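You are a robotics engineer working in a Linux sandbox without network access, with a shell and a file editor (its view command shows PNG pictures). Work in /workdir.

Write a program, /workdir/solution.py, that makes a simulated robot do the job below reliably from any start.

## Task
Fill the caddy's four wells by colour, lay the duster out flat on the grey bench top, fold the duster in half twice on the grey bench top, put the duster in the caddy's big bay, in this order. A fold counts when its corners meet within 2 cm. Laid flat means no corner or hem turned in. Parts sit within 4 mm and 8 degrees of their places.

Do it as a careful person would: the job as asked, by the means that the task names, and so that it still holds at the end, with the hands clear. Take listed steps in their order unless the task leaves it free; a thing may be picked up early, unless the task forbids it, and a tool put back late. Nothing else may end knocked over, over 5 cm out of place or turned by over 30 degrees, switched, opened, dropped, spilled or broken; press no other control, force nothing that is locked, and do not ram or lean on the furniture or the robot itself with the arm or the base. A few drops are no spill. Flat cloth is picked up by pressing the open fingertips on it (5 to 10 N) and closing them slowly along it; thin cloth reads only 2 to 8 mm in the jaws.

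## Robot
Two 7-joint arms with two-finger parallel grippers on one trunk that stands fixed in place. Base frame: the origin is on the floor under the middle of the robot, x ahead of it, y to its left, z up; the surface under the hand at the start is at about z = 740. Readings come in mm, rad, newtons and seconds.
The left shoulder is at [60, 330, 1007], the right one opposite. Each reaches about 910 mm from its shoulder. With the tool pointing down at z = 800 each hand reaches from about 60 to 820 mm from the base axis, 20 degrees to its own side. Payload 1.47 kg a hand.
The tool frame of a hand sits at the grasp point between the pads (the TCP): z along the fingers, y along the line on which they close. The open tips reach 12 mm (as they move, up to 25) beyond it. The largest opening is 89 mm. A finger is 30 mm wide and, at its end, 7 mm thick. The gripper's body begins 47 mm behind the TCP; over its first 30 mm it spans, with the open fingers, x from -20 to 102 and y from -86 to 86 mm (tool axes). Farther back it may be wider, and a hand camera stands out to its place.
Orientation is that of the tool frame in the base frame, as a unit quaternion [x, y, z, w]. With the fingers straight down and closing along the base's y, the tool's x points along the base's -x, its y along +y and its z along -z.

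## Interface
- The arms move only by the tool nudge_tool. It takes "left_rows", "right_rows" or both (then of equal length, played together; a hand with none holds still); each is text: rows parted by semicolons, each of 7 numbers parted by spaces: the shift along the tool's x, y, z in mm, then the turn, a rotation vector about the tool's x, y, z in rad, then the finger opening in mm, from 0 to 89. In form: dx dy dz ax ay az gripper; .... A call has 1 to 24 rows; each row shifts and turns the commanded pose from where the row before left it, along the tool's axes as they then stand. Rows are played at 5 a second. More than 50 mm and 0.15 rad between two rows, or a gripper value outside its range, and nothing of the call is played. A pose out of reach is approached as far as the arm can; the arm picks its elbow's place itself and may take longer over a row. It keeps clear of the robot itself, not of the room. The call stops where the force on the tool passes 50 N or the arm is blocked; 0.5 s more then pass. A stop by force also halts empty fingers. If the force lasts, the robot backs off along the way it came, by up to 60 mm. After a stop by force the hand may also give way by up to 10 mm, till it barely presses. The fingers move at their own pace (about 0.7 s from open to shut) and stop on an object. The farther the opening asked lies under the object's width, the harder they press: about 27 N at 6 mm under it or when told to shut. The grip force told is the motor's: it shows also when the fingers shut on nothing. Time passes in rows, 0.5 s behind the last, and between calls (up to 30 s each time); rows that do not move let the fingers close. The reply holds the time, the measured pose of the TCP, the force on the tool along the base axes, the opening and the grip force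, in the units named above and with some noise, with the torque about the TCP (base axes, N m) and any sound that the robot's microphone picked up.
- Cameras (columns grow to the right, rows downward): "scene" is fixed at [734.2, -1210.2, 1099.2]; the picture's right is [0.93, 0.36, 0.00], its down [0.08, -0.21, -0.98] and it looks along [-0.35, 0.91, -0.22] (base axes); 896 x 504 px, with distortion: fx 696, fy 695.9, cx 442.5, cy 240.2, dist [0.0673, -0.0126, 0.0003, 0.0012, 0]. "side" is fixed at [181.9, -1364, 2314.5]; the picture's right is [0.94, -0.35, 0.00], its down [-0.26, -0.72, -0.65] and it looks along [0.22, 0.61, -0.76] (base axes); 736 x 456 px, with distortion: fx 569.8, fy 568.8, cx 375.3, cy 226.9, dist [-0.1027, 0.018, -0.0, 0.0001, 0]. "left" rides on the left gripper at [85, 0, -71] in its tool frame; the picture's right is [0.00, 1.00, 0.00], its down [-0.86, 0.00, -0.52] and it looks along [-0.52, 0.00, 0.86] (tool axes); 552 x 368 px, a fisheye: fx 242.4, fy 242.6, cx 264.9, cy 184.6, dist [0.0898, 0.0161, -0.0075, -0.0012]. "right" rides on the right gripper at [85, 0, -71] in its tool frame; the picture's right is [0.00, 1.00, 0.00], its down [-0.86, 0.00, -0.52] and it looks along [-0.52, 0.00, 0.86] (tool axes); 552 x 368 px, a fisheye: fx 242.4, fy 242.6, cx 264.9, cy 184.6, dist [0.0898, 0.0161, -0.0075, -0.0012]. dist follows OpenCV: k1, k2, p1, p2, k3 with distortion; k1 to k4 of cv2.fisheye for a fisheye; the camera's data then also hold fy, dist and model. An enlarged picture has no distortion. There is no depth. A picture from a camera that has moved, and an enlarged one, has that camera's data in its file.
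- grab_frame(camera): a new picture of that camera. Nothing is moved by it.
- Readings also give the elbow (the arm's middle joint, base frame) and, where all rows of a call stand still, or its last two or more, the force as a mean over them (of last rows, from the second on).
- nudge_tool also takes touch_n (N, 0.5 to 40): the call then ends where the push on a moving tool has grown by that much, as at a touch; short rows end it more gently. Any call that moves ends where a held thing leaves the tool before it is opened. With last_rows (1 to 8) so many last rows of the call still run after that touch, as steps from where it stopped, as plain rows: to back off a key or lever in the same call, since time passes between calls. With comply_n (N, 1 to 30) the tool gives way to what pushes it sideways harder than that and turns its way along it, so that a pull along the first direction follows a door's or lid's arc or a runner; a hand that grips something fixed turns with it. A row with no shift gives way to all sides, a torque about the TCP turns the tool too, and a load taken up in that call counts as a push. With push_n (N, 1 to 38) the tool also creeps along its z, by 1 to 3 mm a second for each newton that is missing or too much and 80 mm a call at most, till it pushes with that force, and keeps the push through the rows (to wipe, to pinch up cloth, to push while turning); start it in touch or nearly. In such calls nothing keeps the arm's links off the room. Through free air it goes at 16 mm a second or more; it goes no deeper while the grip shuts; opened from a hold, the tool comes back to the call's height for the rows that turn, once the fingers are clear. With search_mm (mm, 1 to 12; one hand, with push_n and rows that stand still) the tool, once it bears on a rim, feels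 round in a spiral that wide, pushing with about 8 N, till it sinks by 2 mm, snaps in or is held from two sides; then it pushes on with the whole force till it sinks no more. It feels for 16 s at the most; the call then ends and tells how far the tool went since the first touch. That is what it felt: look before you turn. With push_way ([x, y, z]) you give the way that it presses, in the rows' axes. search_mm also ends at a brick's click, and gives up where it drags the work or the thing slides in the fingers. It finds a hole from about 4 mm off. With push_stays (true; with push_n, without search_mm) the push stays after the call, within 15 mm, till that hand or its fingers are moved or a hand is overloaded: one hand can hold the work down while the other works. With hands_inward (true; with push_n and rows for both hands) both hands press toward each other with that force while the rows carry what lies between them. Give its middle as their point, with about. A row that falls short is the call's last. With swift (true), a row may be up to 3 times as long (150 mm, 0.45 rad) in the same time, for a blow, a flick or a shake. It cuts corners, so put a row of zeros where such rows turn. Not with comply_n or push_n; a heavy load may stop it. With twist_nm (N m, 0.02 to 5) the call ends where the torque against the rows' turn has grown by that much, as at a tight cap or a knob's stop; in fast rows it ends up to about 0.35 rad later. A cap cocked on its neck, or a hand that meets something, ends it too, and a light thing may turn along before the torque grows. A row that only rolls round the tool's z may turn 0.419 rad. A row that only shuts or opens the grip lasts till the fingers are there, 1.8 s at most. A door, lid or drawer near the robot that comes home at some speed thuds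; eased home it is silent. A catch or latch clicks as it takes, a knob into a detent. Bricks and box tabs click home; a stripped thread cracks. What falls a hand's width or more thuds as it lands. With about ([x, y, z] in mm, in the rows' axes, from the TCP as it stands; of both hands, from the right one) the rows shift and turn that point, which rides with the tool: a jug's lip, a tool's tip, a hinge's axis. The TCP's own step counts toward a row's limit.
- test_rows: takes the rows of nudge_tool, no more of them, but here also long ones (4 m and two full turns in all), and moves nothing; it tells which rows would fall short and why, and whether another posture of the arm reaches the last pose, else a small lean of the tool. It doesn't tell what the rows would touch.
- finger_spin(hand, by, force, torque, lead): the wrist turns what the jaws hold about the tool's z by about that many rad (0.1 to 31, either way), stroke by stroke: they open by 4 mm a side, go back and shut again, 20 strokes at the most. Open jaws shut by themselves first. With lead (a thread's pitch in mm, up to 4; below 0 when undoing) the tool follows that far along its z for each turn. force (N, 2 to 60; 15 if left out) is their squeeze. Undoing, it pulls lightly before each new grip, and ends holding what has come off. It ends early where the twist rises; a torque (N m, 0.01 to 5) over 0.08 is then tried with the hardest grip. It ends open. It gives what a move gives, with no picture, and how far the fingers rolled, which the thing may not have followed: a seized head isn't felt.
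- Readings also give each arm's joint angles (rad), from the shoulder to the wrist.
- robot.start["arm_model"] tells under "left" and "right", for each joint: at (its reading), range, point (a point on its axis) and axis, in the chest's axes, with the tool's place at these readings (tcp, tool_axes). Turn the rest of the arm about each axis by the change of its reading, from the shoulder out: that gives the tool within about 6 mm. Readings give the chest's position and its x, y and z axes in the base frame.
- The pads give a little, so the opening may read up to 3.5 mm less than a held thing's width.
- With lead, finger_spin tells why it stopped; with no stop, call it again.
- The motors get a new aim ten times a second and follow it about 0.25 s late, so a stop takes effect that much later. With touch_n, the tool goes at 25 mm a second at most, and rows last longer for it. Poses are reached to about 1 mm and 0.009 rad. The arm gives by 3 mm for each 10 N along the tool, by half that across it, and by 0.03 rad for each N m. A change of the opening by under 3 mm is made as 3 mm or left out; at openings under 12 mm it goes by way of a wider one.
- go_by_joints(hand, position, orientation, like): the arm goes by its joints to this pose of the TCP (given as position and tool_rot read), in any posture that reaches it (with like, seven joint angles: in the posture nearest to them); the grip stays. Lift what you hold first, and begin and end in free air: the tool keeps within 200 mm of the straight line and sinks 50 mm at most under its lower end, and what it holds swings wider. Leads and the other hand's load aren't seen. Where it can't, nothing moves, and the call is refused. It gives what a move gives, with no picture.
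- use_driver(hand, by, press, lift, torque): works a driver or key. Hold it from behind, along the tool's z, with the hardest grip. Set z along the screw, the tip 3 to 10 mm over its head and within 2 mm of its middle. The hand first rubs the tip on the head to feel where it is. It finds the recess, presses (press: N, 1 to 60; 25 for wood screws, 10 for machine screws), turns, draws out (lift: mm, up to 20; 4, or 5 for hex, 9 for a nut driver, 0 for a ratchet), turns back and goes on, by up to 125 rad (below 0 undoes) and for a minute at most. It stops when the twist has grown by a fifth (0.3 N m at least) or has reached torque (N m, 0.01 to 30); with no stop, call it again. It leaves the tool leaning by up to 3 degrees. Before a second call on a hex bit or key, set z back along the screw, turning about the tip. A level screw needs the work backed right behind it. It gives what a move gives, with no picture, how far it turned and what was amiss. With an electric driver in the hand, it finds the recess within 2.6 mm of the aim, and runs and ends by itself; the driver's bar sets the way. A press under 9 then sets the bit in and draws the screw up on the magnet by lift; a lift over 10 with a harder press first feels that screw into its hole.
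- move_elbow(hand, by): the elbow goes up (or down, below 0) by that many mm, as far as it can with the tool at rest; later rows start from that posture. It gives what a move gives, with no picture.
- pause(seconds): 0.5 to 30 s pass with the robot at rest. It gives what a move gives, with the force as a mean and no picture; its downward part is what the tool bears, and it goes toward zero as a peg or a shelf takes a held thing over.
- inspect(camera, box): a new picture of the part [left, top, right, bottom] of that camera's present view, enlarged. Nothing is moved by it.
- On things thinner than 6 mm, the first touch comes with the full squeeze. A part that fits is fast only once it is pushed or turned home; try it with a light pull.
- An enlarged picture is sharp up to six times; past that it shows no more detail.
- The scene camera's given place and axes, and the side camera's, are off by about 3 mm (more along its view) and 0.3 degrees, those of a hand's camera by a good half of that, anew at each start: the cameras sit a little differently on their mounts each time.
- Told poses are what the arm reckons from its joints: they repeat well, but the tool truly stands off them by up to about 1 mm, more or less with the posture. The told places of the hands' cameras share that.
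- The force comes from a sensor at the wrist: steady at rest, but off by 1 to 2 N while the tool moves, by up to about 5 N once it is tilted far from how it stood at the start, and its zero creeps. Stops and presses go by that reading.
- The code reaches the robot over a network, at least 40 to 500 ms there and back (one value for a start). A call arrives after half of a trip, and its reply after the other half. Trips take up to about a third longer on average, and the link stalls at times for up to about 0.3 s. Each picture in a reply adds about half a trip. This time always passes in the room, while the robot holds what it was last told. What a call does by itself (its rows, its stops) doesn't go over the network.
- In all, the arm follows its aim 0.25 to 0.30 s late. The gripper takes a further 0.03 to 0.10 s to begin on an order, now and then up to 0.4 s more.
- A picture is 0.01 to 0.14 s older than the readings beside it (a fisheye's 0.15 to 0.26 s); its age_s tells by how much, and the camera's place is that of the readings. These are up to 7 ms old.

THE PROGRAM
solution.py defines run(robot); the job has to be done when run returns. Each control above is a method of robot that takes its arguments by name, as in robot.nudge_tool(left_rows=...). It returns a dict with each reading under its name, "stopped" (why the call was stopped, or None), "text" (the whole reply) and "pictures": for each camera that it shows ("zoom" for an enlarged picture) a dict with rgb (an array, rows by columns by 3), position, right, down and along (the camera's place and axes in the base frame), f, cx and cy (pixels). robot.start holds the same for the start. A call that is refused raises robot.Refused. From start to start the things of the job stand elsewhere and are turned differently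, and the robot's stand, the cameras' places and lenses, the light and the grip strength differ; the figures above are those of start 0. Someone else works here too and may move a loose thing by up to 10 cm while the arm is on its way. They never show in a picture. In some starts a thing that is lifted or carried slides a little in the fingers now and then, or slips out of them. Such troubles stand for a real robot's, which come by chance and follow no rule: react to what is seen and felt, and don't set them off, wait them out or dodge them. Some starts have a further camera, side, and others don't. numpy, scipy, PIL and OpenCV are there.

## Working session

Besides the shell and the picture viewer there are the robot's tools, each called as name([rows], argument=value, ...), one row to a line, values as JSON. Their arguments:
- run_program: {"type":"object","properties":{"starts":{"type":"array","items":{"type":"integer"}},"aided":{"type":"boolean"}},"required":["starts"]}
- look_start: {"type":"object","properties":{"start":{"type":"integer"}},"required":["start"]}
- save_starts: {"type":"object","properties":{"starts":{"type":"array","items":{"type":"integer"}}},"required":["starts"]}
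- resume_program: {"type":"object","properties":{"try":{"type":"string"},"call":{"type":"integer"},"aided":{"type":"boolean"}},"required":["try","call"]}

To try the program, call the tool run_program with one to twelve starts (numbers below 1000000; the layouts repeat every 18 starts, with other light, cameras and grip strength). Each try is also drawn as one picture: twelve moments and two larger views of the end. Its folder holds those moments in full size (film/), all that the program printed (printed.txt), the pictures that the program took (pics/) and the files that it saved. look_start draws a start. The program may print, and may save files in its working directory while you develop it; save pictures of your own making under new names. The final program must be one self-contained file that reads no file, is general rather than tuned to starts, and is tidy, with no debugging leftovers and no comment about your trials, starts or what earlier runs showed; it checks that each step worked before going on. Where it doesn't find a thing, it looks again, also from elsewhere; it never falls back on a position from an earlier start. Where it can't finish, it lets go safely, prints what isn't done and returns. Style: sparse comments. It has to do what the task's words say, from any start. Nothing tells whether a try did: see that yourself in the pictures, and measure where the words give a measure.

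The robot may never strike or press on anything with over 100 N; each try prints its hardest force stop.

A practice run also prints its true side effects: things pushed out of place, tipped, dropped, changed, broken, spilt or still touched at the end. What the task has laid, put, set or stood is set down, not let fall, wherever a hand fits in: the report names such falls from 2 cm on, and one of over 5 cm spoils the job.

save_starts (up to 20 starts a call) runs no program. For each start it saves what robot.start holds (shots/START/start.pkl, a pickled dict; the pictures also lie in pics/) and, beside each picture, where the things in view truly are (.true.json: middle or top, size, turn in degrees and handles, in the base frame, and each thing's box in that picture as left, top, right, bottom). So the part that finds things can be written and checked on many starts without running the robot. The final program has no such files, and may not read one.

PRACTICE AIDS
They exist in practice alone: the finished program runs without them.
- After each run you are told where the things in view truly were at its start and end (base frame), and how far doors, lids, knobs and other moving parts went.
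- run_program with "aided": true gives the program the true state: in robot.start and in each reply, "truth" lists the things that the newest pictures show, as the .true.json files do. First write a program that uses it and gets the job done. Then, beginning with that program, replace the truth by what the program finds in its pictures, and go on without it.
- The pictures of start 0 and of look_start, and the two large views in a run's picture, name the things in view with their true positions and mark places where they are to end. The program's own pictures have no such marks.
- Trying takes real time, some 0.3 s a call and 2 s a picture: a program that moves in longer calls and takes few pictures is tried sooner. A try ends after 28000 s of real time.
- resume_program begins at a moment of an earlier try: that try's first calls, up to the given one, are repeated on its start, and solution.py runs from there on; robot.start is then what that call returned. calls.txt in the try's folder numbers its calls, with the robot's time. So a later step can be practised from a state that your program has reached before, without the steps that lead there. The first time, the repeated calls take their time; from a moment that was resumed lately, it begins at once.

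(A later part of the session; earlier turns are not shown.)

```bash
cd /workdir/dev; cat a_core.py
```

```text
"""Fills the caddy's wells by colour, lays the duster out, folds it twice and puts it in the big bay."""
import itertools
import math

import cv2
import numpy as np
from scipy import ndimage, optimize
from scipy.spatial.transform import Rotation as Rot

HANDS = ('left', 'right')
SIDE = {'left': 1, 'right': -1}
BENCH = 740.0
UP = np.array([0.0, 0.0, 1.0])
FINGERTIP = np.array([0.0, 0.0, 26.0])


class GiveUp(Exception):
    pass


# ---------------------------------------------------------------- geometry

def vec(*a):
    return np.array(a, float)


def at(xy, height):
    return vec(xy[0], xy[1], BENCH + height)


def norm(v):
    return float(np.linalg.norm(v))


def unit(v):
    return np.asarray(v, float) / (norm(v) + 1e-12)


def way(deg):
    return vec(math.cos(math.radians(deg)), math.sin(math.radians(deg)))


def heading(v):
    return math.degrees(math.atan2(v[1], v[0]))


def wrap(deg, near=0.0, period=360.0):
    return (deg - near + period / 2) % period - period / 2 + near


def perp(v):
    return vec(-v[1], v[0])


def turn(axis, deg):
    return cv2.Rodrigues(unit(axis) * math.radians(deg))[0]


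def rotvec(R):
    return Rot.from_matrix(R).as_rotvec()


def tool(yaw, lean=0.0, toward=None):
    """Fingers down with the camera side at the heading yaw, then leant so that they point toward a heading."""
    d = way(yaw if toward is None else toward)
    return turn(vec(d[1], -d[0], 0), lean) @ turn(UP, yaw) @ np.diag([1.0, -1.0, -1.0])


def onto(a, b):
    """The shortest turn that takes one direction onto another."""
    return turn(np.cross(a, b), math.degrees(math.atan2(norm(np.cross(a, b)), a @ b)))


def yaw_of(R):
    return heading(onto(R[:, 2], -UP) @ R[:, 0])


class Chain:
    """Kinematics of one arm, from the robot's own arm model."""

    def __init__(self, model, chest, axes):
        A = np.array(axes, float).T
        self.at = np.array(model['at'])
        self.lo, self.hi = np.array(model['range']).T
        self.points = np.array(model['point']) @ A.T + chest
        self.axes = np.array([unit(a) for a in np.array(model['axis']) @ A.T])
        self.tcp = A @ model['tcp'] + chest
        self.R = Rot.from_matrix(A @ np.array(model['tool_axes']).T).as_matrix()
        self.K = [np.cross(np.eye(3), a) for a in self.axes]
        self.shoulder = self.points[0]
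        self.span = self.longest()

    def forward(self, q):
        M, t = np.eye(3), np.zeros(3)
        P, W = np.empty((7, 3)), np.empty((7, 3))
        for i, d in enumerate(q - self.at):
            P[i], W[i] = M @ self.points[i] + t, M @ self.axes[i]
            M = M @ (np.eye(3) + math.sin(d) * self.K[i] + (1 - math.cos(d)) * self.K[i] @ self.K[i])
            t = P[i] - M @ self.points[i]
        return M @ self.tcp + t, M @ self.R, P, W

    def longest(self):
        P = self.points
        back = self.R.T @ (P[5] - self.tcp)
        self.wrist_back, self.wrist_side = -back[2], norm(back[:2])
        return norm(P[3] - P[0]) + norm(P[5] - P[3])

    def spare(self, p, R):
        """How many mm of reach the arm has left at this pose."""
        d = p - self.wrist_back * R[:, 2] - self.shoulder
        along = d @ R[:, 2]
        return self.span - math.hypot(along, norm(d - along * R[:, 2]) - self.wrist_side)

    def solve(self, p, R):
        """Joint angles with the elbow up, or None."""
        q = vec(heading(p - self.shoulder) * math.pi / 180 * np.sign(self.axes[0][2]), 0.3, 0, 2.0, 0, 0.6, 0)
        lo, hi = self.lo + 0.1, self.hi - 0.1
        weights = vec(1, 1, 0.2, 1, 0.5, 1, 1)
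        for _ in range(120):
            c, C, P, W = self.forward(q)
            e = np.r_[p - c, 250 * rotvec(R @ C.T)]
            if norm(e) < 0.5:
                return q
            J = np.vstack([np.cross(W, c - P).T, 250 * W.T]) * weights
            dq = weights * (J.T @ np.linalg.solve(J @ J.T + 40 * np.eye(6), e * min(1, 90 / norm(e))))
            q = np.clip(q + dq * min(1, 0.3 / (np.abs(dq).max() + 1e-9)), lo, hi)
        return None

    def bones(self, p, R):
        """Points along the forearm, the wrist and the gripper's body at a pose."""
        q = self.solve(p, R)
        if q is None:
            return None
        P = self.forward(q)[2]
        line = [P[3], P[4], P[5], p - self.wrist_back * R[:, 2], p - 70 * R[:, 2]]
        return np.vstack([np.linspace(a, b, 8) for a, b in zip(line, line[1:])] + [p + R @ (55, 0, -75)])


# ---------------------------------------------------------------- pictures

def project(cam, P):
    P = np.asarray(P, float) - cam['position']
    x, y, z = P @ cam['right'], P @ cam['down'], P @ cam['along']
    if cam.get('model') == 'fisheye':
        r = np.hypot(x, y) + 1e-9
        t = np.arctan2(r, z)
        k = cam['dist']
        s = np.minimum(t, 1.5)
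        s = t * (1 + s * s * (k[0] + s * s * (k[1] + s * s * (k[2] + s * s * k[3])))) / r
    else:
        s = 1 / np.maximum(z, 1e-3)
    return np.stack([cam['f'] * x * s + cam['cx'], cam.get('fy', cam['f']) * y * s + cam['cy']], -1)


def rays(cam, uv):
    uv = np.asarray(uv, float)
    x, y = (uv[..., 0] - cam['cx']) / cam['f'], (uv[..., 1] - cam['cy']) / cam.get('fy', cam['f'])
    z = np.ones_like(x)
    if cam.get('model') == 'fisheye':
        r = np.hypot(x, y) + 1e-9
        t = np.linspace(0, 1.5, 300)
        k = cam['dist']
        t = np.interp(r, t * (1 + t * t * (k[0] + t * t * (k[1] + t * t * (k[2] + t * t * k[3])))), t)
        x, y, z = x * np.sin(t) / r, y * np.sin(t) / r, np.cos(t)
    return x[..., None] * cam['right'] + y[..., None] * cam['down'] + z[..., None] * cam['along']


def on_level(cam, uv, height):
    d = rays(cam, uv)
    reach = (BENCH + height - cam['position'][2]) / np.minimum(d[..., 2], -1e-3)
    return (cam['position'] + d * reach[..., None])[..., :2]


def sample(pic, colour, points):
    """How much of a colour shows at these points."""
    return ndimage.map_coordinates(pic['masks'][colour].astype(float), project(pic, points).T[::-1], order=1)


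class Plan:
    """A level grid over the bench: rows run along x, columns along y."""

    def __init__(self, middle, half, cell, height):
        half = np.broadcast_to(half, 2)
        self.origin, self.cell = np.asarray(middle[:2], float) - half, cell
        self.shape = tuple(int(2 * h / cell) + 1 for h in half)
        self.xy = self.origin + cell * np.stack(np.indices(self.shape), -1)
        self.points = np.dstack([self.xy, np.full(self.shape, BENCH + height)])

    def take(self, cam, image):
        uv = project(cam, self.points).astype(np.float32)
        return cv2.remap(image.astype(np.float32), uv[..., 0], uv[..., 1], cv2.INTER_LINEAR)

    def read(self, image, xy):
        ij = (np.asarray(xy, float) - self.origin) / self.cell
        return ndimage.map_coordinates(image.astype(np.float32), np.moveaxis(ij, -1, 0), order=1)


HUES = {'red': (-16, 9, 0.42), 'orange': (8, 29, 0.48), 'yellow': (41, 64, 0.45), 'green': (100, 165, 0.15),
        'blue': (186, 211, 0.36), 'navy': (211, 240, 0.3)}


def grey_of(pic):
    """The colour that the bench's grey has in a wide picture."""
    px = pic['rgb'].reshape(-1, 3).astype(float)
    px = px[(px.min(1) > 0.8 * px.max(1)) & (px.max(1) > 70)]
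    level = px.sum(1)
    return np.median(px[level >= np.percentile(level, 40)], 0)


def sort_colours(pic, grey):
    rgb = cv2.GaussianBlur(pic['rgb'].astype(np.float32), (0, 0), 0.6) / grey.astype(np.float32)
    hue, sat, val = cv2.split(cv2.cvtColor(rgb, cv2.COLOR_RGB2HSV))
    hue = np.where(hue > 300, hue - 360, hue)
    pic['masks'] = {name: (hue >= a) & (hue < b) & (sat > s) & (val > 0.14) for name, (a, b, s) in HUES.items()}
    pic['masks']['dark'] = (val < 0.48) & (sat < 0.33) & ~pic['masks']['green']
    pic['masks']['pale'] = (val > 0.48) & (sat < 0.16)
    pic['hsv'] = hue, sat, val
    return pic


# ---------------------------------------------------------------- the robot

class Rig:
    """Motion and pictures in base coordinates."""

    def __init__(self, robot):
        self.robot = robot
        start = self.now = robot.start
        self.chain = {h: Chain(start['arm_model'][h], np.array(start['chest position']), start['chest axes'])
                      for h in HANDS}
        self.opening = {h: 89.0 for h in HANDS}
        self.grey, self.mount, self.first = {}, {}, {}
        for h in HANDS:
            pic = dict(start['pictures'][h])
            p, R = self.pose(h)
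            self.grey[h] = grey_of(pic)
            self.mount[h] = [R.T @ (pic['position'] - p)] + [R.T @ pic[k] for k in ('right', 'down', 'along')]
            self.first[h] = sort_colours(pic, self.grey[h])

    def pose(self, h):
        return np.array(self.now[h + '_position'], float), Rot.from_quat(self.now[h + '_tool_rot']).as_matrix()

    def width(self, h):
        return self.now[h + '_width']

    def force(self, h):
        return np.array(self.now.get(h + '_mean force', self.now[h + '_contact_force']), float)

    def nudge(self, paths, **options):
        """Plays rows of (place, axes, opening) for each hand. Returns why it stopped, if it did."""
        count = len(next(iter(paths.values())))
        last = {h: self.pose(h) for h in paths}
        for first in range(0, count, 24):
            rows = {}
            for h, path in paths.items():
                text = []
                for p, R, opening in path[first:first + 24]:
                    shift, spin = last[h][1].T @ (p - last[h][0]), rotvec(last[h][1].T @ R)
                    text.append('%.2f %.2f %.2f %.4f %.4f %.4f %.1f' % (*shift, *spin, opening))
                    last[h], self.opening[h] = (p, R), opening
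                rows[h + '_rows'] = ';'.join(text)
            self.now = self.robot.nudge_tool(**rows, **options)
            if self.now['stopped']:
                return self.now['stopped']
        return None

    def move(self, legs, step=40.0, rest=1, **options):
        """Straight legs for one hand or both. A leg ends at (place, axes, opening); None keeps a value."""
        legs = {h: v if isinstance(v, list) else [v] for h, v in legs.items()}
        here = {h: (*self.pose(h), self.opening[h]) for h in legs}
        paths = {h: [] for h in legs}
        for k in range(len(next(iter(legs.values())))):
            there = {h: tuple(old if new is None else new for new, old in itertools.zip_longest(legs[h][k], here[h]))
                     for h in legs}
            spin = {h: rotvec(here[h][1].T @ there[h][1]) for h in legs}
            n = max(math.ceil(max(norm(there[h][0] - here[h][0]) / step, norm(spin[h]) / 0.14, 1)) for h in legs)
            for h in legs:
                paths[h] += [(here[h][0] + (there[h][0] - here[h][0]) * i / n,
                              here[h][1] @ cv2.Rodrigues(spin[h] * i / n)[0], there[h][2]) for i in range(1, n + 1)]
            here = there
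        return self.nudge({h: paths[h] + [here[h]] * rest for h in legs}, **options)

    def trim(self, h, p, R, within=0.35):
        for _ in range(3):
            q, Q = self.pose(h)
            if norm(q - p) < within and norm(rotvec(Q.T @ R)) < 0.005:
                break
            self.move({h: (p, R)})

    def set_fingers(self, **openings):
        return self.nudge({h: [(*self.pose(h), w)] * 2 for h, w in openings.items()})

    def swing(self, h, p, R):
        """Goes through free air into an elbow-up posture."""
        q = self.chain[h].solve(p, R)
        like = {} if q is None else {'like': q.tolist()}
        try:
            self.now = self.robot.go_by_joints(hand=h, position=p.tolist(),
                                               orientation=Rot.from_matrix(R).as_quat().tolist(), **like)
        except self.robot.Refused:
            return False
        return True

    def straighten(self, *hands):
        """Brings a free arm whose joints have wandered back into the elbow-up posture."""
        for h in hands:
            p, R = self.pose(h)
            q = self.chain[h].solve(p, R)
            if q is not None and np.abs(q - self.now[h + '_joint angles']).max() > 0.6:
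                log('straighten', h, self.now[h + '_joint angles'], q.tolist())
                self.swing(h, p, R)

    def raise_elbows(self):
        for h in HANDS:
            elbow = self.now[h + '_elbow'] - self.chain[h].shoulder
            if elbow[2] < 90 or SIDE[h] * elbow[1] > 115:
                self.now = self.robot.move_elbow(hand=h, by=150)
                log('elbow', h, elbow, self.now[h + '_elbow'] - self.chain[h].shoulder)

    @staticmethod
    def parked(h):
        return at((400, SIDE[h] * 400), 330), tool(0, 18), 89

    def legs_to(self, h, p, R, opening=None):
        """Two legs to a pose, which turn the hand the way round that its wrist can go."""
        (q, Q), shoulder = self.pose(h), self.chain[h].shoulder
        spin = wrap(yaw_of(R), heading(p - shoulder)) - wrap(yaw_of(Q), heading(q - shoulder))
        halfway = turn(UP, spin / 2) @ Q
        halfway = halfway @ cv2.Rodrigues(rotvec(halfway.T @ turn(UP, -spin / 2) @ R) / 2)[0]
        return [((p + q) / 2, halfway, opening), (p, R)]

    def park(self, h):
        if norm(self.pose(h)[0] - self.parked(h)[0]) > 30:
            self.move({h: self.legs_to(h, *self.parked(h)[:2])}, step=48, rest=0)

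    def part_hands(self):
        """Where one hand stands behind the other, parks the nearer one."""
        left, right = (self.pose(h)[0] for h in HANDS)
        if left[1] - right[1] < 130:
            self.park(HANDS[int(right[0] < left[0])])

    def make_way(self, h):
        """Parks the other hand."""
        self.park(HANDS[h == 'left'])

    def within_reach(self, h, p, R):
        """The place, drawn toward the shoulder as far as the arm needs."""
        chain = self.chain[h]
        while chain.spare(p, R) < 20:
            p = p + 10 * unit(chain.shoulder - p) * (1, 1, 0)
        return p

    def fingertips(self, h, xy, height, yaw, lean=0.0, tilt=np.eye(3)):
        """The pose with the closed fingertips at this place, leant outward as far as the reach needs."""
        chain = self.chain[h]
        d = unit(xy - chain.shoulder[:2])
        if abs(d @ way(yaw)) > 0.8:
            d = way(yaw) * np.sign(d @ way(yaw))
        for more in range(0, 60, 2):
            R = turn(vec(d[1], -d[0], 0), more) @ tilt @ tool(yaw, lean)
            p = at(xy, height + 14 * abs(R[2, 0]) + 8 * abs(R[2, 1])) - R @ FINGERTIP
            if chain.spare(p, R) > 17:
                break
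        return p, R

    def camera(self, h):
        p, R = self.pose(h)
        place, right, down, along = self.mount[h]
        return dict(self.first[h], position=p + R @ place, right=R @ right, down=R @ down, along=R @ along)

    def over(self, h, xy, height, R):
        """Where the tool has to be for its camera to stand over a place."""
        return at(xy - (R @ self.mount[h][0])[:2], height)

    def picture(self, h):
        return sort_colours(dict(self.robot.grab_frame(camera=h)['pictures'][h]), self.grey[h])

    def close_up(self, h, points):
        """An enlarged picture that takes in these points."""
        cam = self.camera(h)
        size = np.array(cam['rgb'].shape[1::-1])
        uv = project(cam, np.reshape(points, (-1, 3)))
        lo = np.clip(uv.min(0), 0, size - 40)
        hi = np.clip(uv.max(0), lo + 40, size)
        reply = self.robot.inspect(camera=h, box=[int(v) for v in (*lo, *hi)])
        return sort_colours(dict(reply['pictures']['zoom']), self.grey[h])


def disc(xy, radius, *heights):
    return np.array([at(xy + radius * way(a), z) for z in heights for a in range(0, 360, 30)])
```

```bash
cd /workdir/dev; sed -n 1,330p e_cloth.py
```

```text
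# ---------------------------------------------------------------- holding the duster

PINCH, MOVES, ROUNDS = 36, 24, 6
VAR = dict(open2=52, stow=1)
NEARBY = np.array(sorted(itertools.product(range(-54, 55, 2), repeat=2), key=norm), float)


class Hold:
    """Where and how a hand pinches. sweep is how far the hand moves while its fingers close."""

    def __init__(self, hand, xy, yaw, lean, opening, cost):
        self.hand, self.xy, self.yaw, self.lean, self.opening, self.cost = hand, xy, yaw, lean, opening, cost
        self.sweep, self.length = vec(0, 0), None


class Hands:
    """Pinching, carrying and laying cloth with one hand or both."""

    def __init__(self, rig, bench):
        self.rig, self.bench = rig, bench
        self.holds = []

    def options(self, h, spot, closing, opening, slack=0, spin=0.0):
        """Holds that close along about this direction. spot gives the place for a direction; spin is a turn to come."""
        chain, found = self.rig.chain[h], []
        for off in range(-slack, slack + 1, 15):
            xy = spot(way(heading(closing) + off))
            if xy is None:
                continue
            outward = heading(xy - chain.shoulder[:2])
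            for flip in (90, -90):
                yaw = wrap(heading(closing) + off + flip, outward)
                twist = max(abs(yaw - outward), abs(yaw + spin - outward))
                for lean in range(0, 37 * (twist < 140), 3):
                    R = tool(yaw, lean, yaw + 180 * (abs(yaw - outward) > 90))
                    p = at(xy, 14 * abs(R[2, 0])) - R @ FINGERTIP
                    if chain.spare(p, R) > 18 and self.bench.room(p + gripper_points(opening) @ R.T) > 6:
                        cost = 0.015 * lean + 0.012 * abs(off) + 0.002 * max(0, twist - 90)
                        found.append(Hold(h, xy, yaw, lean * (1 if abs(yaw - outward) <= 90 else -1), opening, cost))
                        break
        return found

    def choose(self, *options):
        """The cheapest choice of one hold per hand that the arms can take together."""
        choices = [holds for holds in itertools.product(*options)
                   if len(holds) == 1 or norm(holds[0].xy + holds[0].sweep - holds[1].xy - holds[1].sweep) > 145]
        for holds in sorted(choices, key=lambda holds: sum(k.cost for k in holds))[:12]:
            bones = [self.rig.chain[k.hand].bones(*self.hover(k, 0)) for k in holds]
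            if all(b is not None for b in bones) and (
                    len(bones) == 1 or np.linalg.norm(bones[0][:, None] - bones[1], axis=2).min() > 155):
                return list(holds)
        return []

    def hover(self, k, height):
        return self.rig.fingertips(k.hand, k.xy, height, k.yaw, k.lean)

    def approach(self, holds):
        rig = self.rig
        if len(holds) == 1:
            rig.make_way(holds[0].hand)
        return not rig.move({k.hand: rig.legs_to(k.hand, *self.hover(k, 150 + 60 * (self.bench.from_caddy(k.xy) < 120)), k.opening)
                             + [self.hover(k, 20)] for k in holds}, step=45)

    def touch(self, holds):
        for k in holds:
            self.rig.move({k.hand: [self.hover(k, 14), self.hover(k, -12)]}, step=4, touch_n=3, rest=0)
            log('touch', k.hand, k.xy, k.yaw, k.lean, self.rig.pose(k.hand)[0][2] - self.hover(k, 0)[0][2])

    def close(self, holds, force=7):
        rig = self.rig
        shares = np.r_[0, 0, np.linspace(0, 1, int(holds[0].opening / 4.2) + 1)[1:], 1, 1]
        paths = {}
        for k in holds:
            p, R = rig.pose(k.hand)
            paths[k.hand] = [(p + np.r_[k.sweep, 0] * s, R, k.opening * (1 - s)) for s in shares]
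            k.xy = k.xy + k.sweep
        rig.nudge(paths, push_n=force)
        self.holds += holds
        log('pinched', [rig.width(k.hand) for k in holds])
        return self.all_held()

    def pinch(self, holds):
        if not self.approach(holds):
            return False
        self.touch(holds)
        return self.close(holds)

    def has(self, hold):
        return 0.55 < self.rig.width(hold.hand) < 25

    def all_held(self):
        return all(map(self.has, self.holds))

    def middle(self):
        return np.mean([k.xy for k in self.holds], 0)

    def apart(self):
        return norm(self.holds[0].xy - self.holds[1].xy)

    def carry(self, *stations, step=30.0, rest=1):
        """Takes the holds as one piece through stations of (middle, height[, turn[, tilt]])."""
        legs = {k.hand: [] for k in self.holds}
        for xy, height, *more in stations:
            spin = more.pop(0) if more else 0
            M, middle = turn(UP, spin)[:2, :2], self.middle()
            for k in self.holds:
                k.xy, k.yaw, k.sweep = xy + M @ (k.xy - middle), k.yaw + spin, M @ k.sweep
                legs[k.hand].append(self.rig.fingertips(k.hand, k.xy, height, k.yaw, k.lean, *more))
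        why = self.rig.move(legs, step=step, rest=rest)
        if why or not self.all_held():
            log('carry failed', why and why[:60], [self.rig.width(k.hand) for k in self.holds])
        elif height > 100:
            self.rig.raise_elbows()
        return not why and self.all_held()

    def tauten(self, most):
        """Draws the left hand away from the right till the cloth between them pulls."""
        rig = self.rig
        left, right = sorted(self.holds, key=lambda k: k.hand)
        apart, (p, _) = unit(left.xy - right.xy), rig.pose('left')
        if most > 4:
            why = rig.move({'left': (p + most * np.r_[apart, 0],)}, step=3.5, touch_n=3, rest=0)
            left.xy = left.xy + ((rig.pose('left')[0] - p)[:2] @ apart - 5 * bool(why)) * apart
            log('taut', norm(rig.pose('left')[0] - p), norm(left.xy - right.xy), bool(why), rig.width('left'), rig.width('right'))
        return self.all_held()

    def let_go(self, iron=False):
        """Opens the fingers. With iron they press on the cloth meanwhile, which spreads the pleat out again."""
        rig, paths = self.rig, {}
        if iron:
            opening = self.holds[0].opening
            shares = np.r_[0, 0, 0, np.linspace(13 / opening, 1.1, int(opening / 6)), 1.1]
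            for k in self.holds:
                p, R = rig.pose(k.hand)
                paths[k.hand] = [(p - np.r_[k.sweep, 0] * s, R, k.opening * s) for s in shares]
            rig.nudge(paths, push_n=4)
        else:
            rig.set_fingers(**{k.hand: 20 for k in self.holds})
        self.back_off([k.hand for k in self.holds])
        self.holds = []

    def back_off(self, hands):
        rig, legs = self.rig, {}
        for h in hands:
            p, R = rig.pose(h)
            clear = p - 60 * R[:, 2]
            legs[h] = [(p - 30 * R[:, 2],), (rig.within_reach(h, at(clear, max(clear[2] - BENCH, 185)), R),)]
        rig.move(legs, rest=0)
        rig.part_hands()

    def set_down(self, near):
        """After a failed move: lays down what is still held, and frees the hands."""
        rig = self.rig
        for k in self.holds:
            p, R = rig.pose(k.hand)
            k.xy, k.yaw, k.lean = (p + R @ FINGERTIP)[:2], yaw_of(R), 0
        height = min(rig.pose(k.hand)[0][2] for k in self.holds) - BENCH - FINGERTIP[2]
        if height > 45:
            self.carry((self.middle(), max(height, 420)), (near, 420), (near + (0, 90), 30))
        self.let_go()


class Air:
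    """Taking hold of the duster while it hangs from the other hand."""

    def __init__(self, rig, hands, xy):
        self.rig, self.hands, self.top, self.misses = rig, hands, at(xy, 600), 0

    @staticmethod
    def pointing(tips, toward, dip, roll=0):
        R = tool(toward, 90 - dip) @ turn(UP, roll)
        return tips - R @ FINGERTIP, R

    def tips(self, h):
        p, R = self.rig.pose(h)
        return p + R @ FINGERTIP

    def hang(self, h):
        return not self.rig.move({h: self.pointing(self.top, -45 * SIDE[h], 35)}, step=35) and self.hands.all_held()

    def viewpoints(self, h):
        for toward in -SIDE[h] * vec(5, 50, 95):
            R = tool(toward, 72)
            yield at(self.top[:2] - 260 * way(toward), 495 + 30 * SIDE[h]) - R @ self.rig.mount[h][0], R

    def survey(self, h):
        """The hanging duster's shape, and its lowest point."""
        pics = []
        for p, R in self.viewpoints(h):
            if not self.rig.swing(h, p, R):
                self.rig.move({h: (p, R)}, step=45)
            pics.append(self.rig.picture(h))
        shape = carve(self.top, pics)
        if len(shape) < 200 or not self.hands.all_held():
            return None, None
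        tip = shape[shape[:, 2] < shape[:, 2].min() + 7].mean(0)
        show_air(pics, shape, tip)
        return shape, tip

    def take(self, h, tips, toward, dip, thickest):
        """Brings the open fingers in from the side and shuts them."""
        rig, (p, R) = self.rig, self.pointing(tips, toward, dip)
        outside = p - 130 * R[:, 2], R
        if not rig.swing(h, *outside):
            log('no swing', h, outside[0], toward)
            return False
        if not rig.move({h: [(*outside, 89), (p, R)]}, step=18):
            snap('reach', [Hold(h, 0, 0, 0, 0, 0)], 200, True)
            rig.set_fingers(**{h: 0})
            hold = Hold(h, tips[:2], toward, 90 - dip, 89, 0)
            log('pinched', [rig.width(h)], tips - self.top, toward, rig.now[h + '_elbow'], truth='duster')
            if self.hands.has(hold) and rig.width(h) < thickest:
                self.hands.holds.append(hold)
                self.misses = 0
                return True
            self.misses += not self.hands.has(hold)
            rig.set_fingers(**{h: 89})
        rig.move({h: outside}, step=25)
        return False

    def take_tip(self):
        for above, thickest in ((15, 6), (28, 12)):
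            shape, tip = self.survey('right')
            if shape is None:
                break
            neck = shape[abs(shape[:, 2] - tip[2] - above) < 7]
            neck = neck[np.linalg.norm(neck - tip, axis=1) < 50].mean(0)
            if self.take('right', np.r_[neck[:2] + 24 * way(80), tip[2] + above - 5], 80, 12, thickest):
                return True
        return False

    def hand_over(self):
        """The right hand rises with its corner while the left one sinks and lets go."""
        rig, hands = self.rig, self.hands
        span = min(norm(self.tips('left') - self.tips('right')) - 10, 250)
        low = self.top + span * vec(0, 0.7, -0.7)
        if rig.move({'left': [self.pointing(self.top + span * vec(0, 0.6, -0.5), -45, 50), self.pointing(low, -45, 50)],
                     'right': [self.pointing(self.top + span * vec(0, -0.3, -0.5), 70, 35), self.pointing(self.top, 45, 45)]},
                    step=35, rest=0) or not hands.all_held():
            return False
        rig.set_fingers(left=50)
        hands.holds = hands.holds[1:]
        rig.move({'left': (rig.pose('left')[0] + (-60, 90, 30),)}, rest=0)
        return hands.all_held()

    def take_side(self):
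        """Takes the flute that stands out most from the line between the held corner and the lowest one."""
        tried = []
        for thickest in (3.6, 4.2, 8):
            shape, tip = self.survey('left')
            if shape is None:
                break
            side = shape[(shape[:, 2] > tip[2] + 50) & (shape[:, 2] < self.top[2] - 172)]
            if len(side) == 0:
                break
            share = (self.top[2] - side[:, 2:]) / (self.top[2] - tip[2])
            out = (side - self.top - share * (tip - self.top))[:, :2]
            toward = min((-5, -95), key=lambda a: (out @ way(a)).min() + 20 * tried.count(a))
            reach = -out @ way(toward)
            level = np.percentile(side[reach > reach.max() - 5, 2], 10) + 10
            fin = side[(abs(side[:, 2] - level) < 14) & (reach > reach.max() - 16), :2]
            spot = fin.mean(0)
            spot += way(toward) * ((fin @ way(toward)).min() - spot @ way(toward) + 31 + 14 * self.misses)
            log('side', reach.max(), toward, level - tip[2], self.top[2] - tip[2], np.ptp(fin @ perp(way(toward))))
            if self.take('left', np.r_[spot, level], toward, 20, thickest):
                return True
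            tried.append(toward)
        return False

    def level(self):
        """Brings both holds side by side. The fingers point down before they turn, which spares the elbows."""
        rig, hands = self.rig, self.hands
        half, legs = min(norm(self.tips('left') - self.tips('right')) - 10, 280) / 2, {}
        for k in hands.holds:
            k.xy, k.lean = self.top[:2] + (-40, SIDE[k.hand] * half), 25
            yaw, k.yaw = k.yaw, -90 * SIDE[k.hand]
            upright = tool(yaw, 25, k.yaw)
            legs[k.hand] = [(at(k.xy, 380) - upright @ FINGERTIP, upright), hands.hover(k, 360)]
        return not rig.move(legs, step=35) and hands.all_held()


# ---------------------------------------------------------------- laying out and folding

class Duster:
    def __init__(self, rig, bench):
        self.rig, self.bench, self.hands = rig, bench, Hands(rig, bench)
        self.place = vec(max(bench.front + DUSTER / 2 + 22, 570), max(bench.caddy_side + DUSTER / 2 + 75, 90))
        self.near = self.place
        self.outline, self.missed, self.pulls = None, [], 0

    def view(self, near):
        rig, R = self.rig, tool(0, 18)
        h, other = HANDS if near[1] > -80 else HANDS[::-1]
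        p = rig.within_reach(h, rig.over(h, near - (50, 0), 370, R), R)
        rig.move({h: rig.legs_to(h, p, R, 89), other: rig.legs_to(other, *rig.parked(other))}, step=48, rest=2)
        rig.straighten(*HANDS)
        return find_duster(rig.close_up(h, disc(near, 270, 0)), near, self.bench.level(near))

    def look(self):
        """Finds the whole duster from above."""
        elsewhere = [self.place + d for d in ((0, 300), (0, -300), (100, 0))]
        for _ in range(6):
            self.outline, whole = self.view(self.near)
            if self.outline is not None:
                self.near = self.outline.middle
                if whole:
                    return self.outline
            elif elsewhere:
                self.near = elsewhere.pop(0)
        raise GiveUp('the duster was not found')

    def spot_by(self, site, opening=PINCH):
        """Gives, for a closing direction, the place nearest to a site with both fingers well on the cloth."""
        places = site + NEARBY
        places = places[places[:, 0] > self.bench.front + 20]

        def spot(closing):
            feet = [a * (opening / 2 + 12) * closing + b * perp(closing) for a in (-1, 1) for b in (-12, 12)]
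            good = np.all([self.outline.covers(places + f) for f in feet], 0)
            return places[good.argmax()] if good.any() else None
        return spot

    def hem_holds(self, a, b):
        """The cheapest way to take a hem's ends so that the hands can then turn to face the robot."""
        along, plans = unit(b - a), []
        spots = self.spot_by(a), self.spot_by(b)
        for order in (HANDS, HANDS[::-1]):
            spin = wrap(90 - heading(-along * SIDE[order[0]]))
```

```bash
cd /workdir/dev; sed -n 330,641p e_cloth.py
```

```text
            spin = wrap(90 - heading(-along * SIDE[order[0]]))
            if abs(spin) > 115:
                continue
            options = [self.hands.options(h, spot, along, PINCH, 90, spin) for h, spot in zip(order, spots)]
            for holds, inward in zip(options, (along, -along)):
                for k in holds:
                    closing = way(k.yaw + 90)
                    k.sweep = 16 * (closing @ inward) * closing
                    k.cost += 2 * abs(cross(closing, along) * (closing @ along))
            holds = self.hands.choose(*options)
            if holds:
                misses_edge = (order == HANDS) * (3 + 4 * self.pulls)
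                plans.append((sum(k.cost for k in holds) + 0.002 * abs(spin) + misses_edge, holds))
        return min(plans, key=lambda v: v[0], default=(0, None))

    def best_hem(self):
        """The most promising free hem of a rumpled duster: (worth, holds, way to the body)."""
        hems = []
        for a, b in itertools.permutations(self.outline.sites(), 2):
            length, along = norm(b.xy - a.xy), unit(b.xy - a.xy)
            if 170 < length < DUSTER + 12 and min(a.forth @ along, -b.back @ along) > 0.955:
                worth = 0.8 + 0.005 * (length - 200) + 0.4 * (a.square + b.square)
                hems.append((worth * ((0.25 + a.clean) * (0.25 + b.clean)) ** 0.6, a.xy, b.xy))
        best, tried = (0.0, None, None), []
        for worth, a, b in sorted(hems, key=lambda v: -v[0]):
            if worth < max(best[0], 0.8) or len(tried) > 7:
                break
            if all(norm(a - p) + norm(b - q) > 35 for p, q in tried):
                tried.append((a, b))
                cost, holds = self.hem_holds(a, b)
                worth *= max(0.2, 1 - 0.05 * cost) * self.untried(a) * self.untried(b)
                if holds and worth > best[0]:
                    best = worth, holds, perp(unit(b - a))
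        return best

    def best_side(self):
        """The hem to hold so that the flawed corners of a nearly flat duster trail."""
        corners, flaws = self.outline.corners(), self.outline.flaws()
        best = 0.0, None, None
        for i in range(4):
            a, b = corners[i - 1], corners[i]
            cost, holds = self.hem_holds(a, b)
            along = unit(b - a)
            worth = (5 - (flaws[i - 1] + flaws[i]) * (1 - 0.4 * abs(along[0])) - 0.17 * cost) * self.untried(a) * self.untried(b)
            log('  side', heading(-perp(along)), cost, bool(holds), worth)
            if holds and worth > best[0]:
                best = worth, holds, perp(along)
        return best

    def untried(self, site):
        return 0.75 ** sum(norm(site - xy) < 60 for xy in self.missed)

    def pinch(self, holds):
        if self.hands.pinch(holds):
            return True
        self.missed += [k.xy for k in holds if not self.hands.has(k)]
        return False

    def lay_hem(self, body):
        """Lifts a hem and lays the duster out from it. body is the way from the hem to the rest."""
        hands = self.hands
        left, right = sorted(hands.holds, key=lambda k: k.hand)
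        here, spin = hands.middle(), wrap(90 - heading(left.xy - right.xy))
        back = vec(np.sign((turn(UP, spin)[:2, :2] @ body)[0]), 0)
        return (hands.carry((here + 25 * body, 90), (here + 70 * body, 305), (self.place, 305, spin))
                and hands.tauten(30) and self.lay(back, 305))

    def lay(self, back, height):
        """Trails the hanging duster out flat, over the bench's edge if it is to lie on that side."""
        hands = self.hands
        snap('hang2', hands.holds)
        end = self.place - (DUSTER / 2 - 12) * back
        end[1] = max(end[1], self.bench.caddy_side + 85 + hands.apart() / 2)
        if back[0] < 0:
            edge = vec(self.bench.front, end[1])
            run = [(edge - (35, 0), height), (edge - (35, 0), height - 110), (edge + (90, 0), 90)]
        else:
            run = [(end + 370 * back, height), (end + 360 * back, 258), (end + 260 * back, 225)]
        if not hands.carry(run[0], step=40, rest=2) or not hands.carry(*run[1:], (end + 60 * back, 28), (end, 3), step=24):
            return False
        hands.let_go(iron=all(k.opening < 89 for k in hands.holds))
        self.near, self.missed = vec(self.place[0], end[1]), []
        self.pulls = self.pulls + 1 if back[0] > 0 else 0
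        return True

    def first_hold(self):
        """A wide pinch, by the left hand if it can, near the place that stands out most."""
        o, options = self.outline, []
        rated = [((0.3 + 0.3 * s.clean + 0.4 * s.square + 0.006 * norm(s.xy - o.middle)) * self.untried(s.xy) ** 2, s)
                 for s in o.sites()]
        for (worth, site), h in itertools.product(sorted(rated, key=lambda v: -v[0])[:10], HANDS):
            holds = self.hands.options(h, self.spot_by(site.xy, 46), site.forth, 46, 90)
            for k in holds:
                k.cost += 0.03 * norm(k.xy - site.xy) + 0.002 * abs(k.yaw + 45 * SIDE[h])
            options += [(worth - 0.2 * k.cost - 2 * (h == 'right'), k) for k in self.hands.choose(holds)]
        if not options:
            raise GiveUp('the duster is out of reach')
        hold = max(options, key=lambda v: v[0])[1]
        show(self.outline, [hold], 'unfurl')
        return hold

    def unfurl(self):
        """Lets the duster hang, hands it over by its lowest corner, takes its side and lays it out."""
        hands, hold = self.hands, self.first_hold()
        if not self.pinch([hold]):
            return False
        drift = unit(self.near - hold.xy)
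        if not hands.carry((hold.xy + 40 * drift, 200), (hold.xy + 50 * drift, 400), rest=0):
            return False
        air = Air(self.rig, hands, vec(590, max(self.bench.caddy_side + 170, 20)))
        if not air.hang(hold.hand) or hold.hand == 'left' and not (air.take_tip() and air.hand_over()):
            return False
        if not (air.take_side() and air.level() and hands.tauten(150)):
            return False
        return self.lay(vec(-1 if hands.apart() < 285 else 1, 0), 345)

    def is_flat(self):
        o = self.outline
        if o.share < 0.92:
            return False
        lengths = o.lengths()
        log('flat?', o.share, np.round(lengths), np.round(o.gaps()), o.creased(), o.flaws().tolist(), truth='duster')
        return (min(lengths) > DUSTER - 21 and min(lengths[:2] + lengths[2:]) > 2 * (DUSTER - 14)
                and max(o.gaps()) < 6.8 and o.creased() < 600)

    def lay_flat(self):
        best, stalls = 0.0, 0
        for _ in range(MOVES):
            o = self.look()
            if self.is_flat():
                show(o, [], 'FLAT')
                return True
            stalls = stalls + 1 if o.share < min(best + 0.04, 0.8) else 0
            best = max(best, o.share)
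            worth, holds, body = self.best_side() if o.share > 0.89 else self.best_hem()
            if worth > 0.95 + 0.35 * stalls:
                show(o, holds, 'hem %.2f' % worth)
                done = self.pinch(holds) and self.lay_hem(body)
            else:
                best, stalls = 0.0, 0
                done = self.unfurl()
            if not done and self.hands.holds:
                self.hands.set_down(self.place)
        show(self.look(), [], 'end')
        return False

    def crease(self, across):
        """The line that halves the duster: its middle, its direction, and its length."""
        lines = self.outline.lines()
        i = max(range(4), key=lambda i: perp(lines[i][1]) @ across)
        (a, da), (b, db), (c, dc), (d, dd) = lines[i:] + lines[:i]
        along = unit(da - dc)
        ends = [m + e * cross(along, (a + c) / 2 - m) / cross(along, e) for m, e in ((d, dd), (b, db))]
        return (ends[0] + ends[1]) / 2, along, norm(ends[1] - ends[0])

    def still_there(self, pic):
        """Compares what a hand's camera sees round the open fingers with the outline."""
        o = self.outline
        seen, bare = (o.plan.take(pic, m) > 0.5 for m in (pic['masks']['orange'], pic['masks']['pale'] | pic['masks']['navy']))
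        near = np.linalg.norm(o.plan.xy - pic['position'][:2], axis=2) < 190
        spare = ndimage.binary_dilation(o.mask, iterations=12), ndimage.binary_erosion(o.mask, iterations=6)
        astray = np.count_nonzero(near & (seen & ~spare[0] | bare & spare[1])) * o.plan.cell ** 2
        log('astray', astray)
        return astray < 2000

    @staticmethod
    def ends(hold, pic):
        """How far the duster reaches to either side of a hold, along the way that the fingers close."""
        steps = np.arange(-190, 190, 0.5)
        lines = [hold.xy + steps[:, None] * way(hold.yaw + 90) + d * way(hold.yaw) for d in (-8, 0, 8)]
        seen = np.mean([sample(pic, 'orange', np.c_[line, np.full(len(line), BENCH + 2)]) for line in lines], 0) > 0.5
        return steps[seen][[0, -1]] if seen.any() else vec(0, 0)

    def between_fingers(self, hold, pic):
        """Where the picture shows the middle between the open fingertips, from where it should be."""
        p, R = self.rig.pose(hold.hand)
        steps = np.arange(0, hold.opening / 2 + 10, 0.2)
        shut = [sample(pic, 'orange', p + R @ (8, 0, 12) - side * steps[:, None] * R[:, 1]) < 0.5 for side in (1, -1)]
        gaps = [steps[s.argmax()] for s in shut]
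        return (gaps[0] - gaps[1]) / 2 if abs(sum(gaps) - hold.opening) < 16 and abs(gaps[0] - gaps[1]) < 10 else 0.0

    def grip(self, holds, force, centre=None):
        """Pinches the laid-out duster, unless it has been moved meanwhile. centre is a shift from its true middle."""
        hands = self.hands
        there = bool(holds) and hands.approach(holds)
        pics = [self.rig.picture(k.hand) for k in holds]
        if not there or not self.still_there(pics[0]):
            if holds:
                hands.back_off([k.hand for k in holds])
            return False
        for k, pic in zip(holds, pics):
            if centre is not None:
                ends = self.ends(k, pic)
                shift = ends.mean() - self.between_fingers(k, pic)
                log('centre', k.hand, k.xy, k.yaw, ends, self.between_fingers(k, pic), truth='duster')
                k.xy, k.length = k.xy + centre + np.clip(shift, -15, 15) * way(k.yaw + 90), np.ptp(ends)
        hands.touch(holds)
        return hands.close(holds, force)

    def has_both_layers(self):
        """A pinch that has the lower layer too draws the ends in."""
        hands, hold = self.hands, self.hands.holds[0]
        ends = self.ends(hold, self.rig.picture(hold.hand))
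        log('drawn', hold.opening, hold.length - np.ptp(ends), ends.mean(), truth='duster')
        if hold.length - np.ptp(ends) > 0.45 * hold.opening:
            return True
        hands.let_go(iron=True)
        return False

    def fold(self, toward, end, drag):
        """Lifts the duster by its crease, so that the halves hang together, and trails both down the same way."""
        hands = self.hands
        spin = wrap(heading(toward) - hands.holds[0].yaw - 90, 0, 180)
        start, tilt = end - drag * toward, turn(np.r_[perp(toward), 0], 35)
        if not hands.carry((hands.middle(), 160), (start - 165 * toward, 160, spin), step=22, rest=2):
            return False
        snap('hang', hands.holds, 130)
        if not hands.carry((start - 125 * toward, 115), (start - 15 * toward, 25, 0, tilt), (end - 15 * toward, 14, 0, tilt),
                           (end, 4, 0, tilt), step=15):
            return False
        hands.let_go()
        self.near = end - 65 * toward
        return True

    def fold_first(self, attempt):
        middle, along, length = self.crease(vec(1, 0))
        along = along * np.sign(along[1])
        holds = self.hands.choose(*[
            self.hands.options(h, lambda _: middle + SIDE[h] * (length / 2 - 20) * along, perp(along), 36) for h in HANDS])
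        end = vec(max(self.bench.front + 35, 450), self.place[1])
        return self.grip(holds, 7, vec(1, 0)) and self.fold(vec(-1, 0), end, 45)

    def fold_second(self, attempt):
        middle, along, _ = self.crease(vec(0, 1))
        holds = self.hands.choose(self.hands.options('left', lambda _: middle, perp(along), VAR['open2']))
        end = vec(middle[0], max(self.bench.caddy_side + 90, 10))
        return self.grip(holds, 14, vec(0, 2)) and self.has_both_layers() and self.fold(vec(0, -1), end, 85)

    def stow(self, attempt):
        hands, bay, ahead = self.hands, self.bench.bay, self.bench.ahead
        middle, along, _ = self.crease(vec(0, 1))
        body = perp(along) * np.sign(perp(along)[1])
        spin = wrap(heading(ahead) - heading(body))
        if VAR['stow']:
            return self.stow_level()
        if not self.grip(hands.choose(hands.options('right', lambda _: middle - 33 * body, body, 68, 0, spin)), 9):
            return False
        if not hands.carry((middle, 80), (middle + 10 * body, 240), (bay + 40 * ahead, 240, spin),
                           (bay + 60 * ahead, 125), step=35, rest=2):
            return False
        if not hands.carry((bay + 45 * ahead, 85), (bay - 5 * ahead, 28), (bay - 33 * ahead, 12), step=12):
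            return False
        hands.let_go(iron=True)
        self.near = bay
        return True

    def stow_level(self):
        hands, bay, ahead = self.hands, self.bench.bay, self.bench.ahead
        middle, along, _ = self.crease(vec(0, 1))
        closing = perp(along) if VAR['stow'] == 1 else along
        spin = wrap(heading(ahead) - heading(along), 0, 90)
        if not self.grip(hands.choose(hands.options('right', lambda _: middle, closing, 78, 0, spin)), 10):
            return False
        if not hands.carry((middle, 60), (middle, 200), (bay, 200, spin), (bay, 70), step=35, rest=2):
            return False
        snap('hang', hands.holds, 130)
        if not hands.carry((bay, 10), step=10):
            return False
        hands.let_go(iron=True)
        self.near = bay
        return True

    def folds(self):
        """How many times the duster lies neatly folded in half, by its outline; None if it lies any other way."""
        short, long = self.outline.size()
        filled = self.outline.share * DUSTER ** 2 / (short * long)
        log('size', short, long, filled, spread_of(), truth='duster')
        if self.is_flat():
            return 0
        if filled > 0.92 and abs(short - 148) < 9 and abs(long - 296) < 15:
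            return 1
        if filled > 0.88 and short > 135 and long < 168:
            return 2
        return None

    def in_bay(self):
        log('in bay', self.bench.in_bay(self.outline.rim).min(), self.outline.middle - self.bench.bay)
        return self.bench.in_bay(self.outline.rim).min() > 0

    def advance(self, step, folds):
        """Makes a step from a duster with so many folds, once more if it has stayed as it was."""
        for attempt in range(5):
            if step == self.stow:
                self.bench.review()
            done = step(attempt)
            if not done and self.hands.holds:
                self.hands.set_down(self.place)
            show(self.look(), [], step.__name__)
            if done or self.folds() != folds:
                return done
        return False

    def put_away(self):
        """Lays the duster out, folds it twice and stows it; starts afresh if a step comes out wrong."""
        for _ in range(ROUNDS):
            if not self.lay_flat():
                raise GiveUp('the duster could not be laid out flat')
            if (self.advance(self.fold_first, 0) and self.folds() == 1
                    and self.advance(self.fold_second, 1) and self.folds() == 2
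                    and self.advance(self.stow, 2) and self.folds() == 2 and self.in_bay()):
                return
        raise GiveUp('the duster could not be folded neatly')
```

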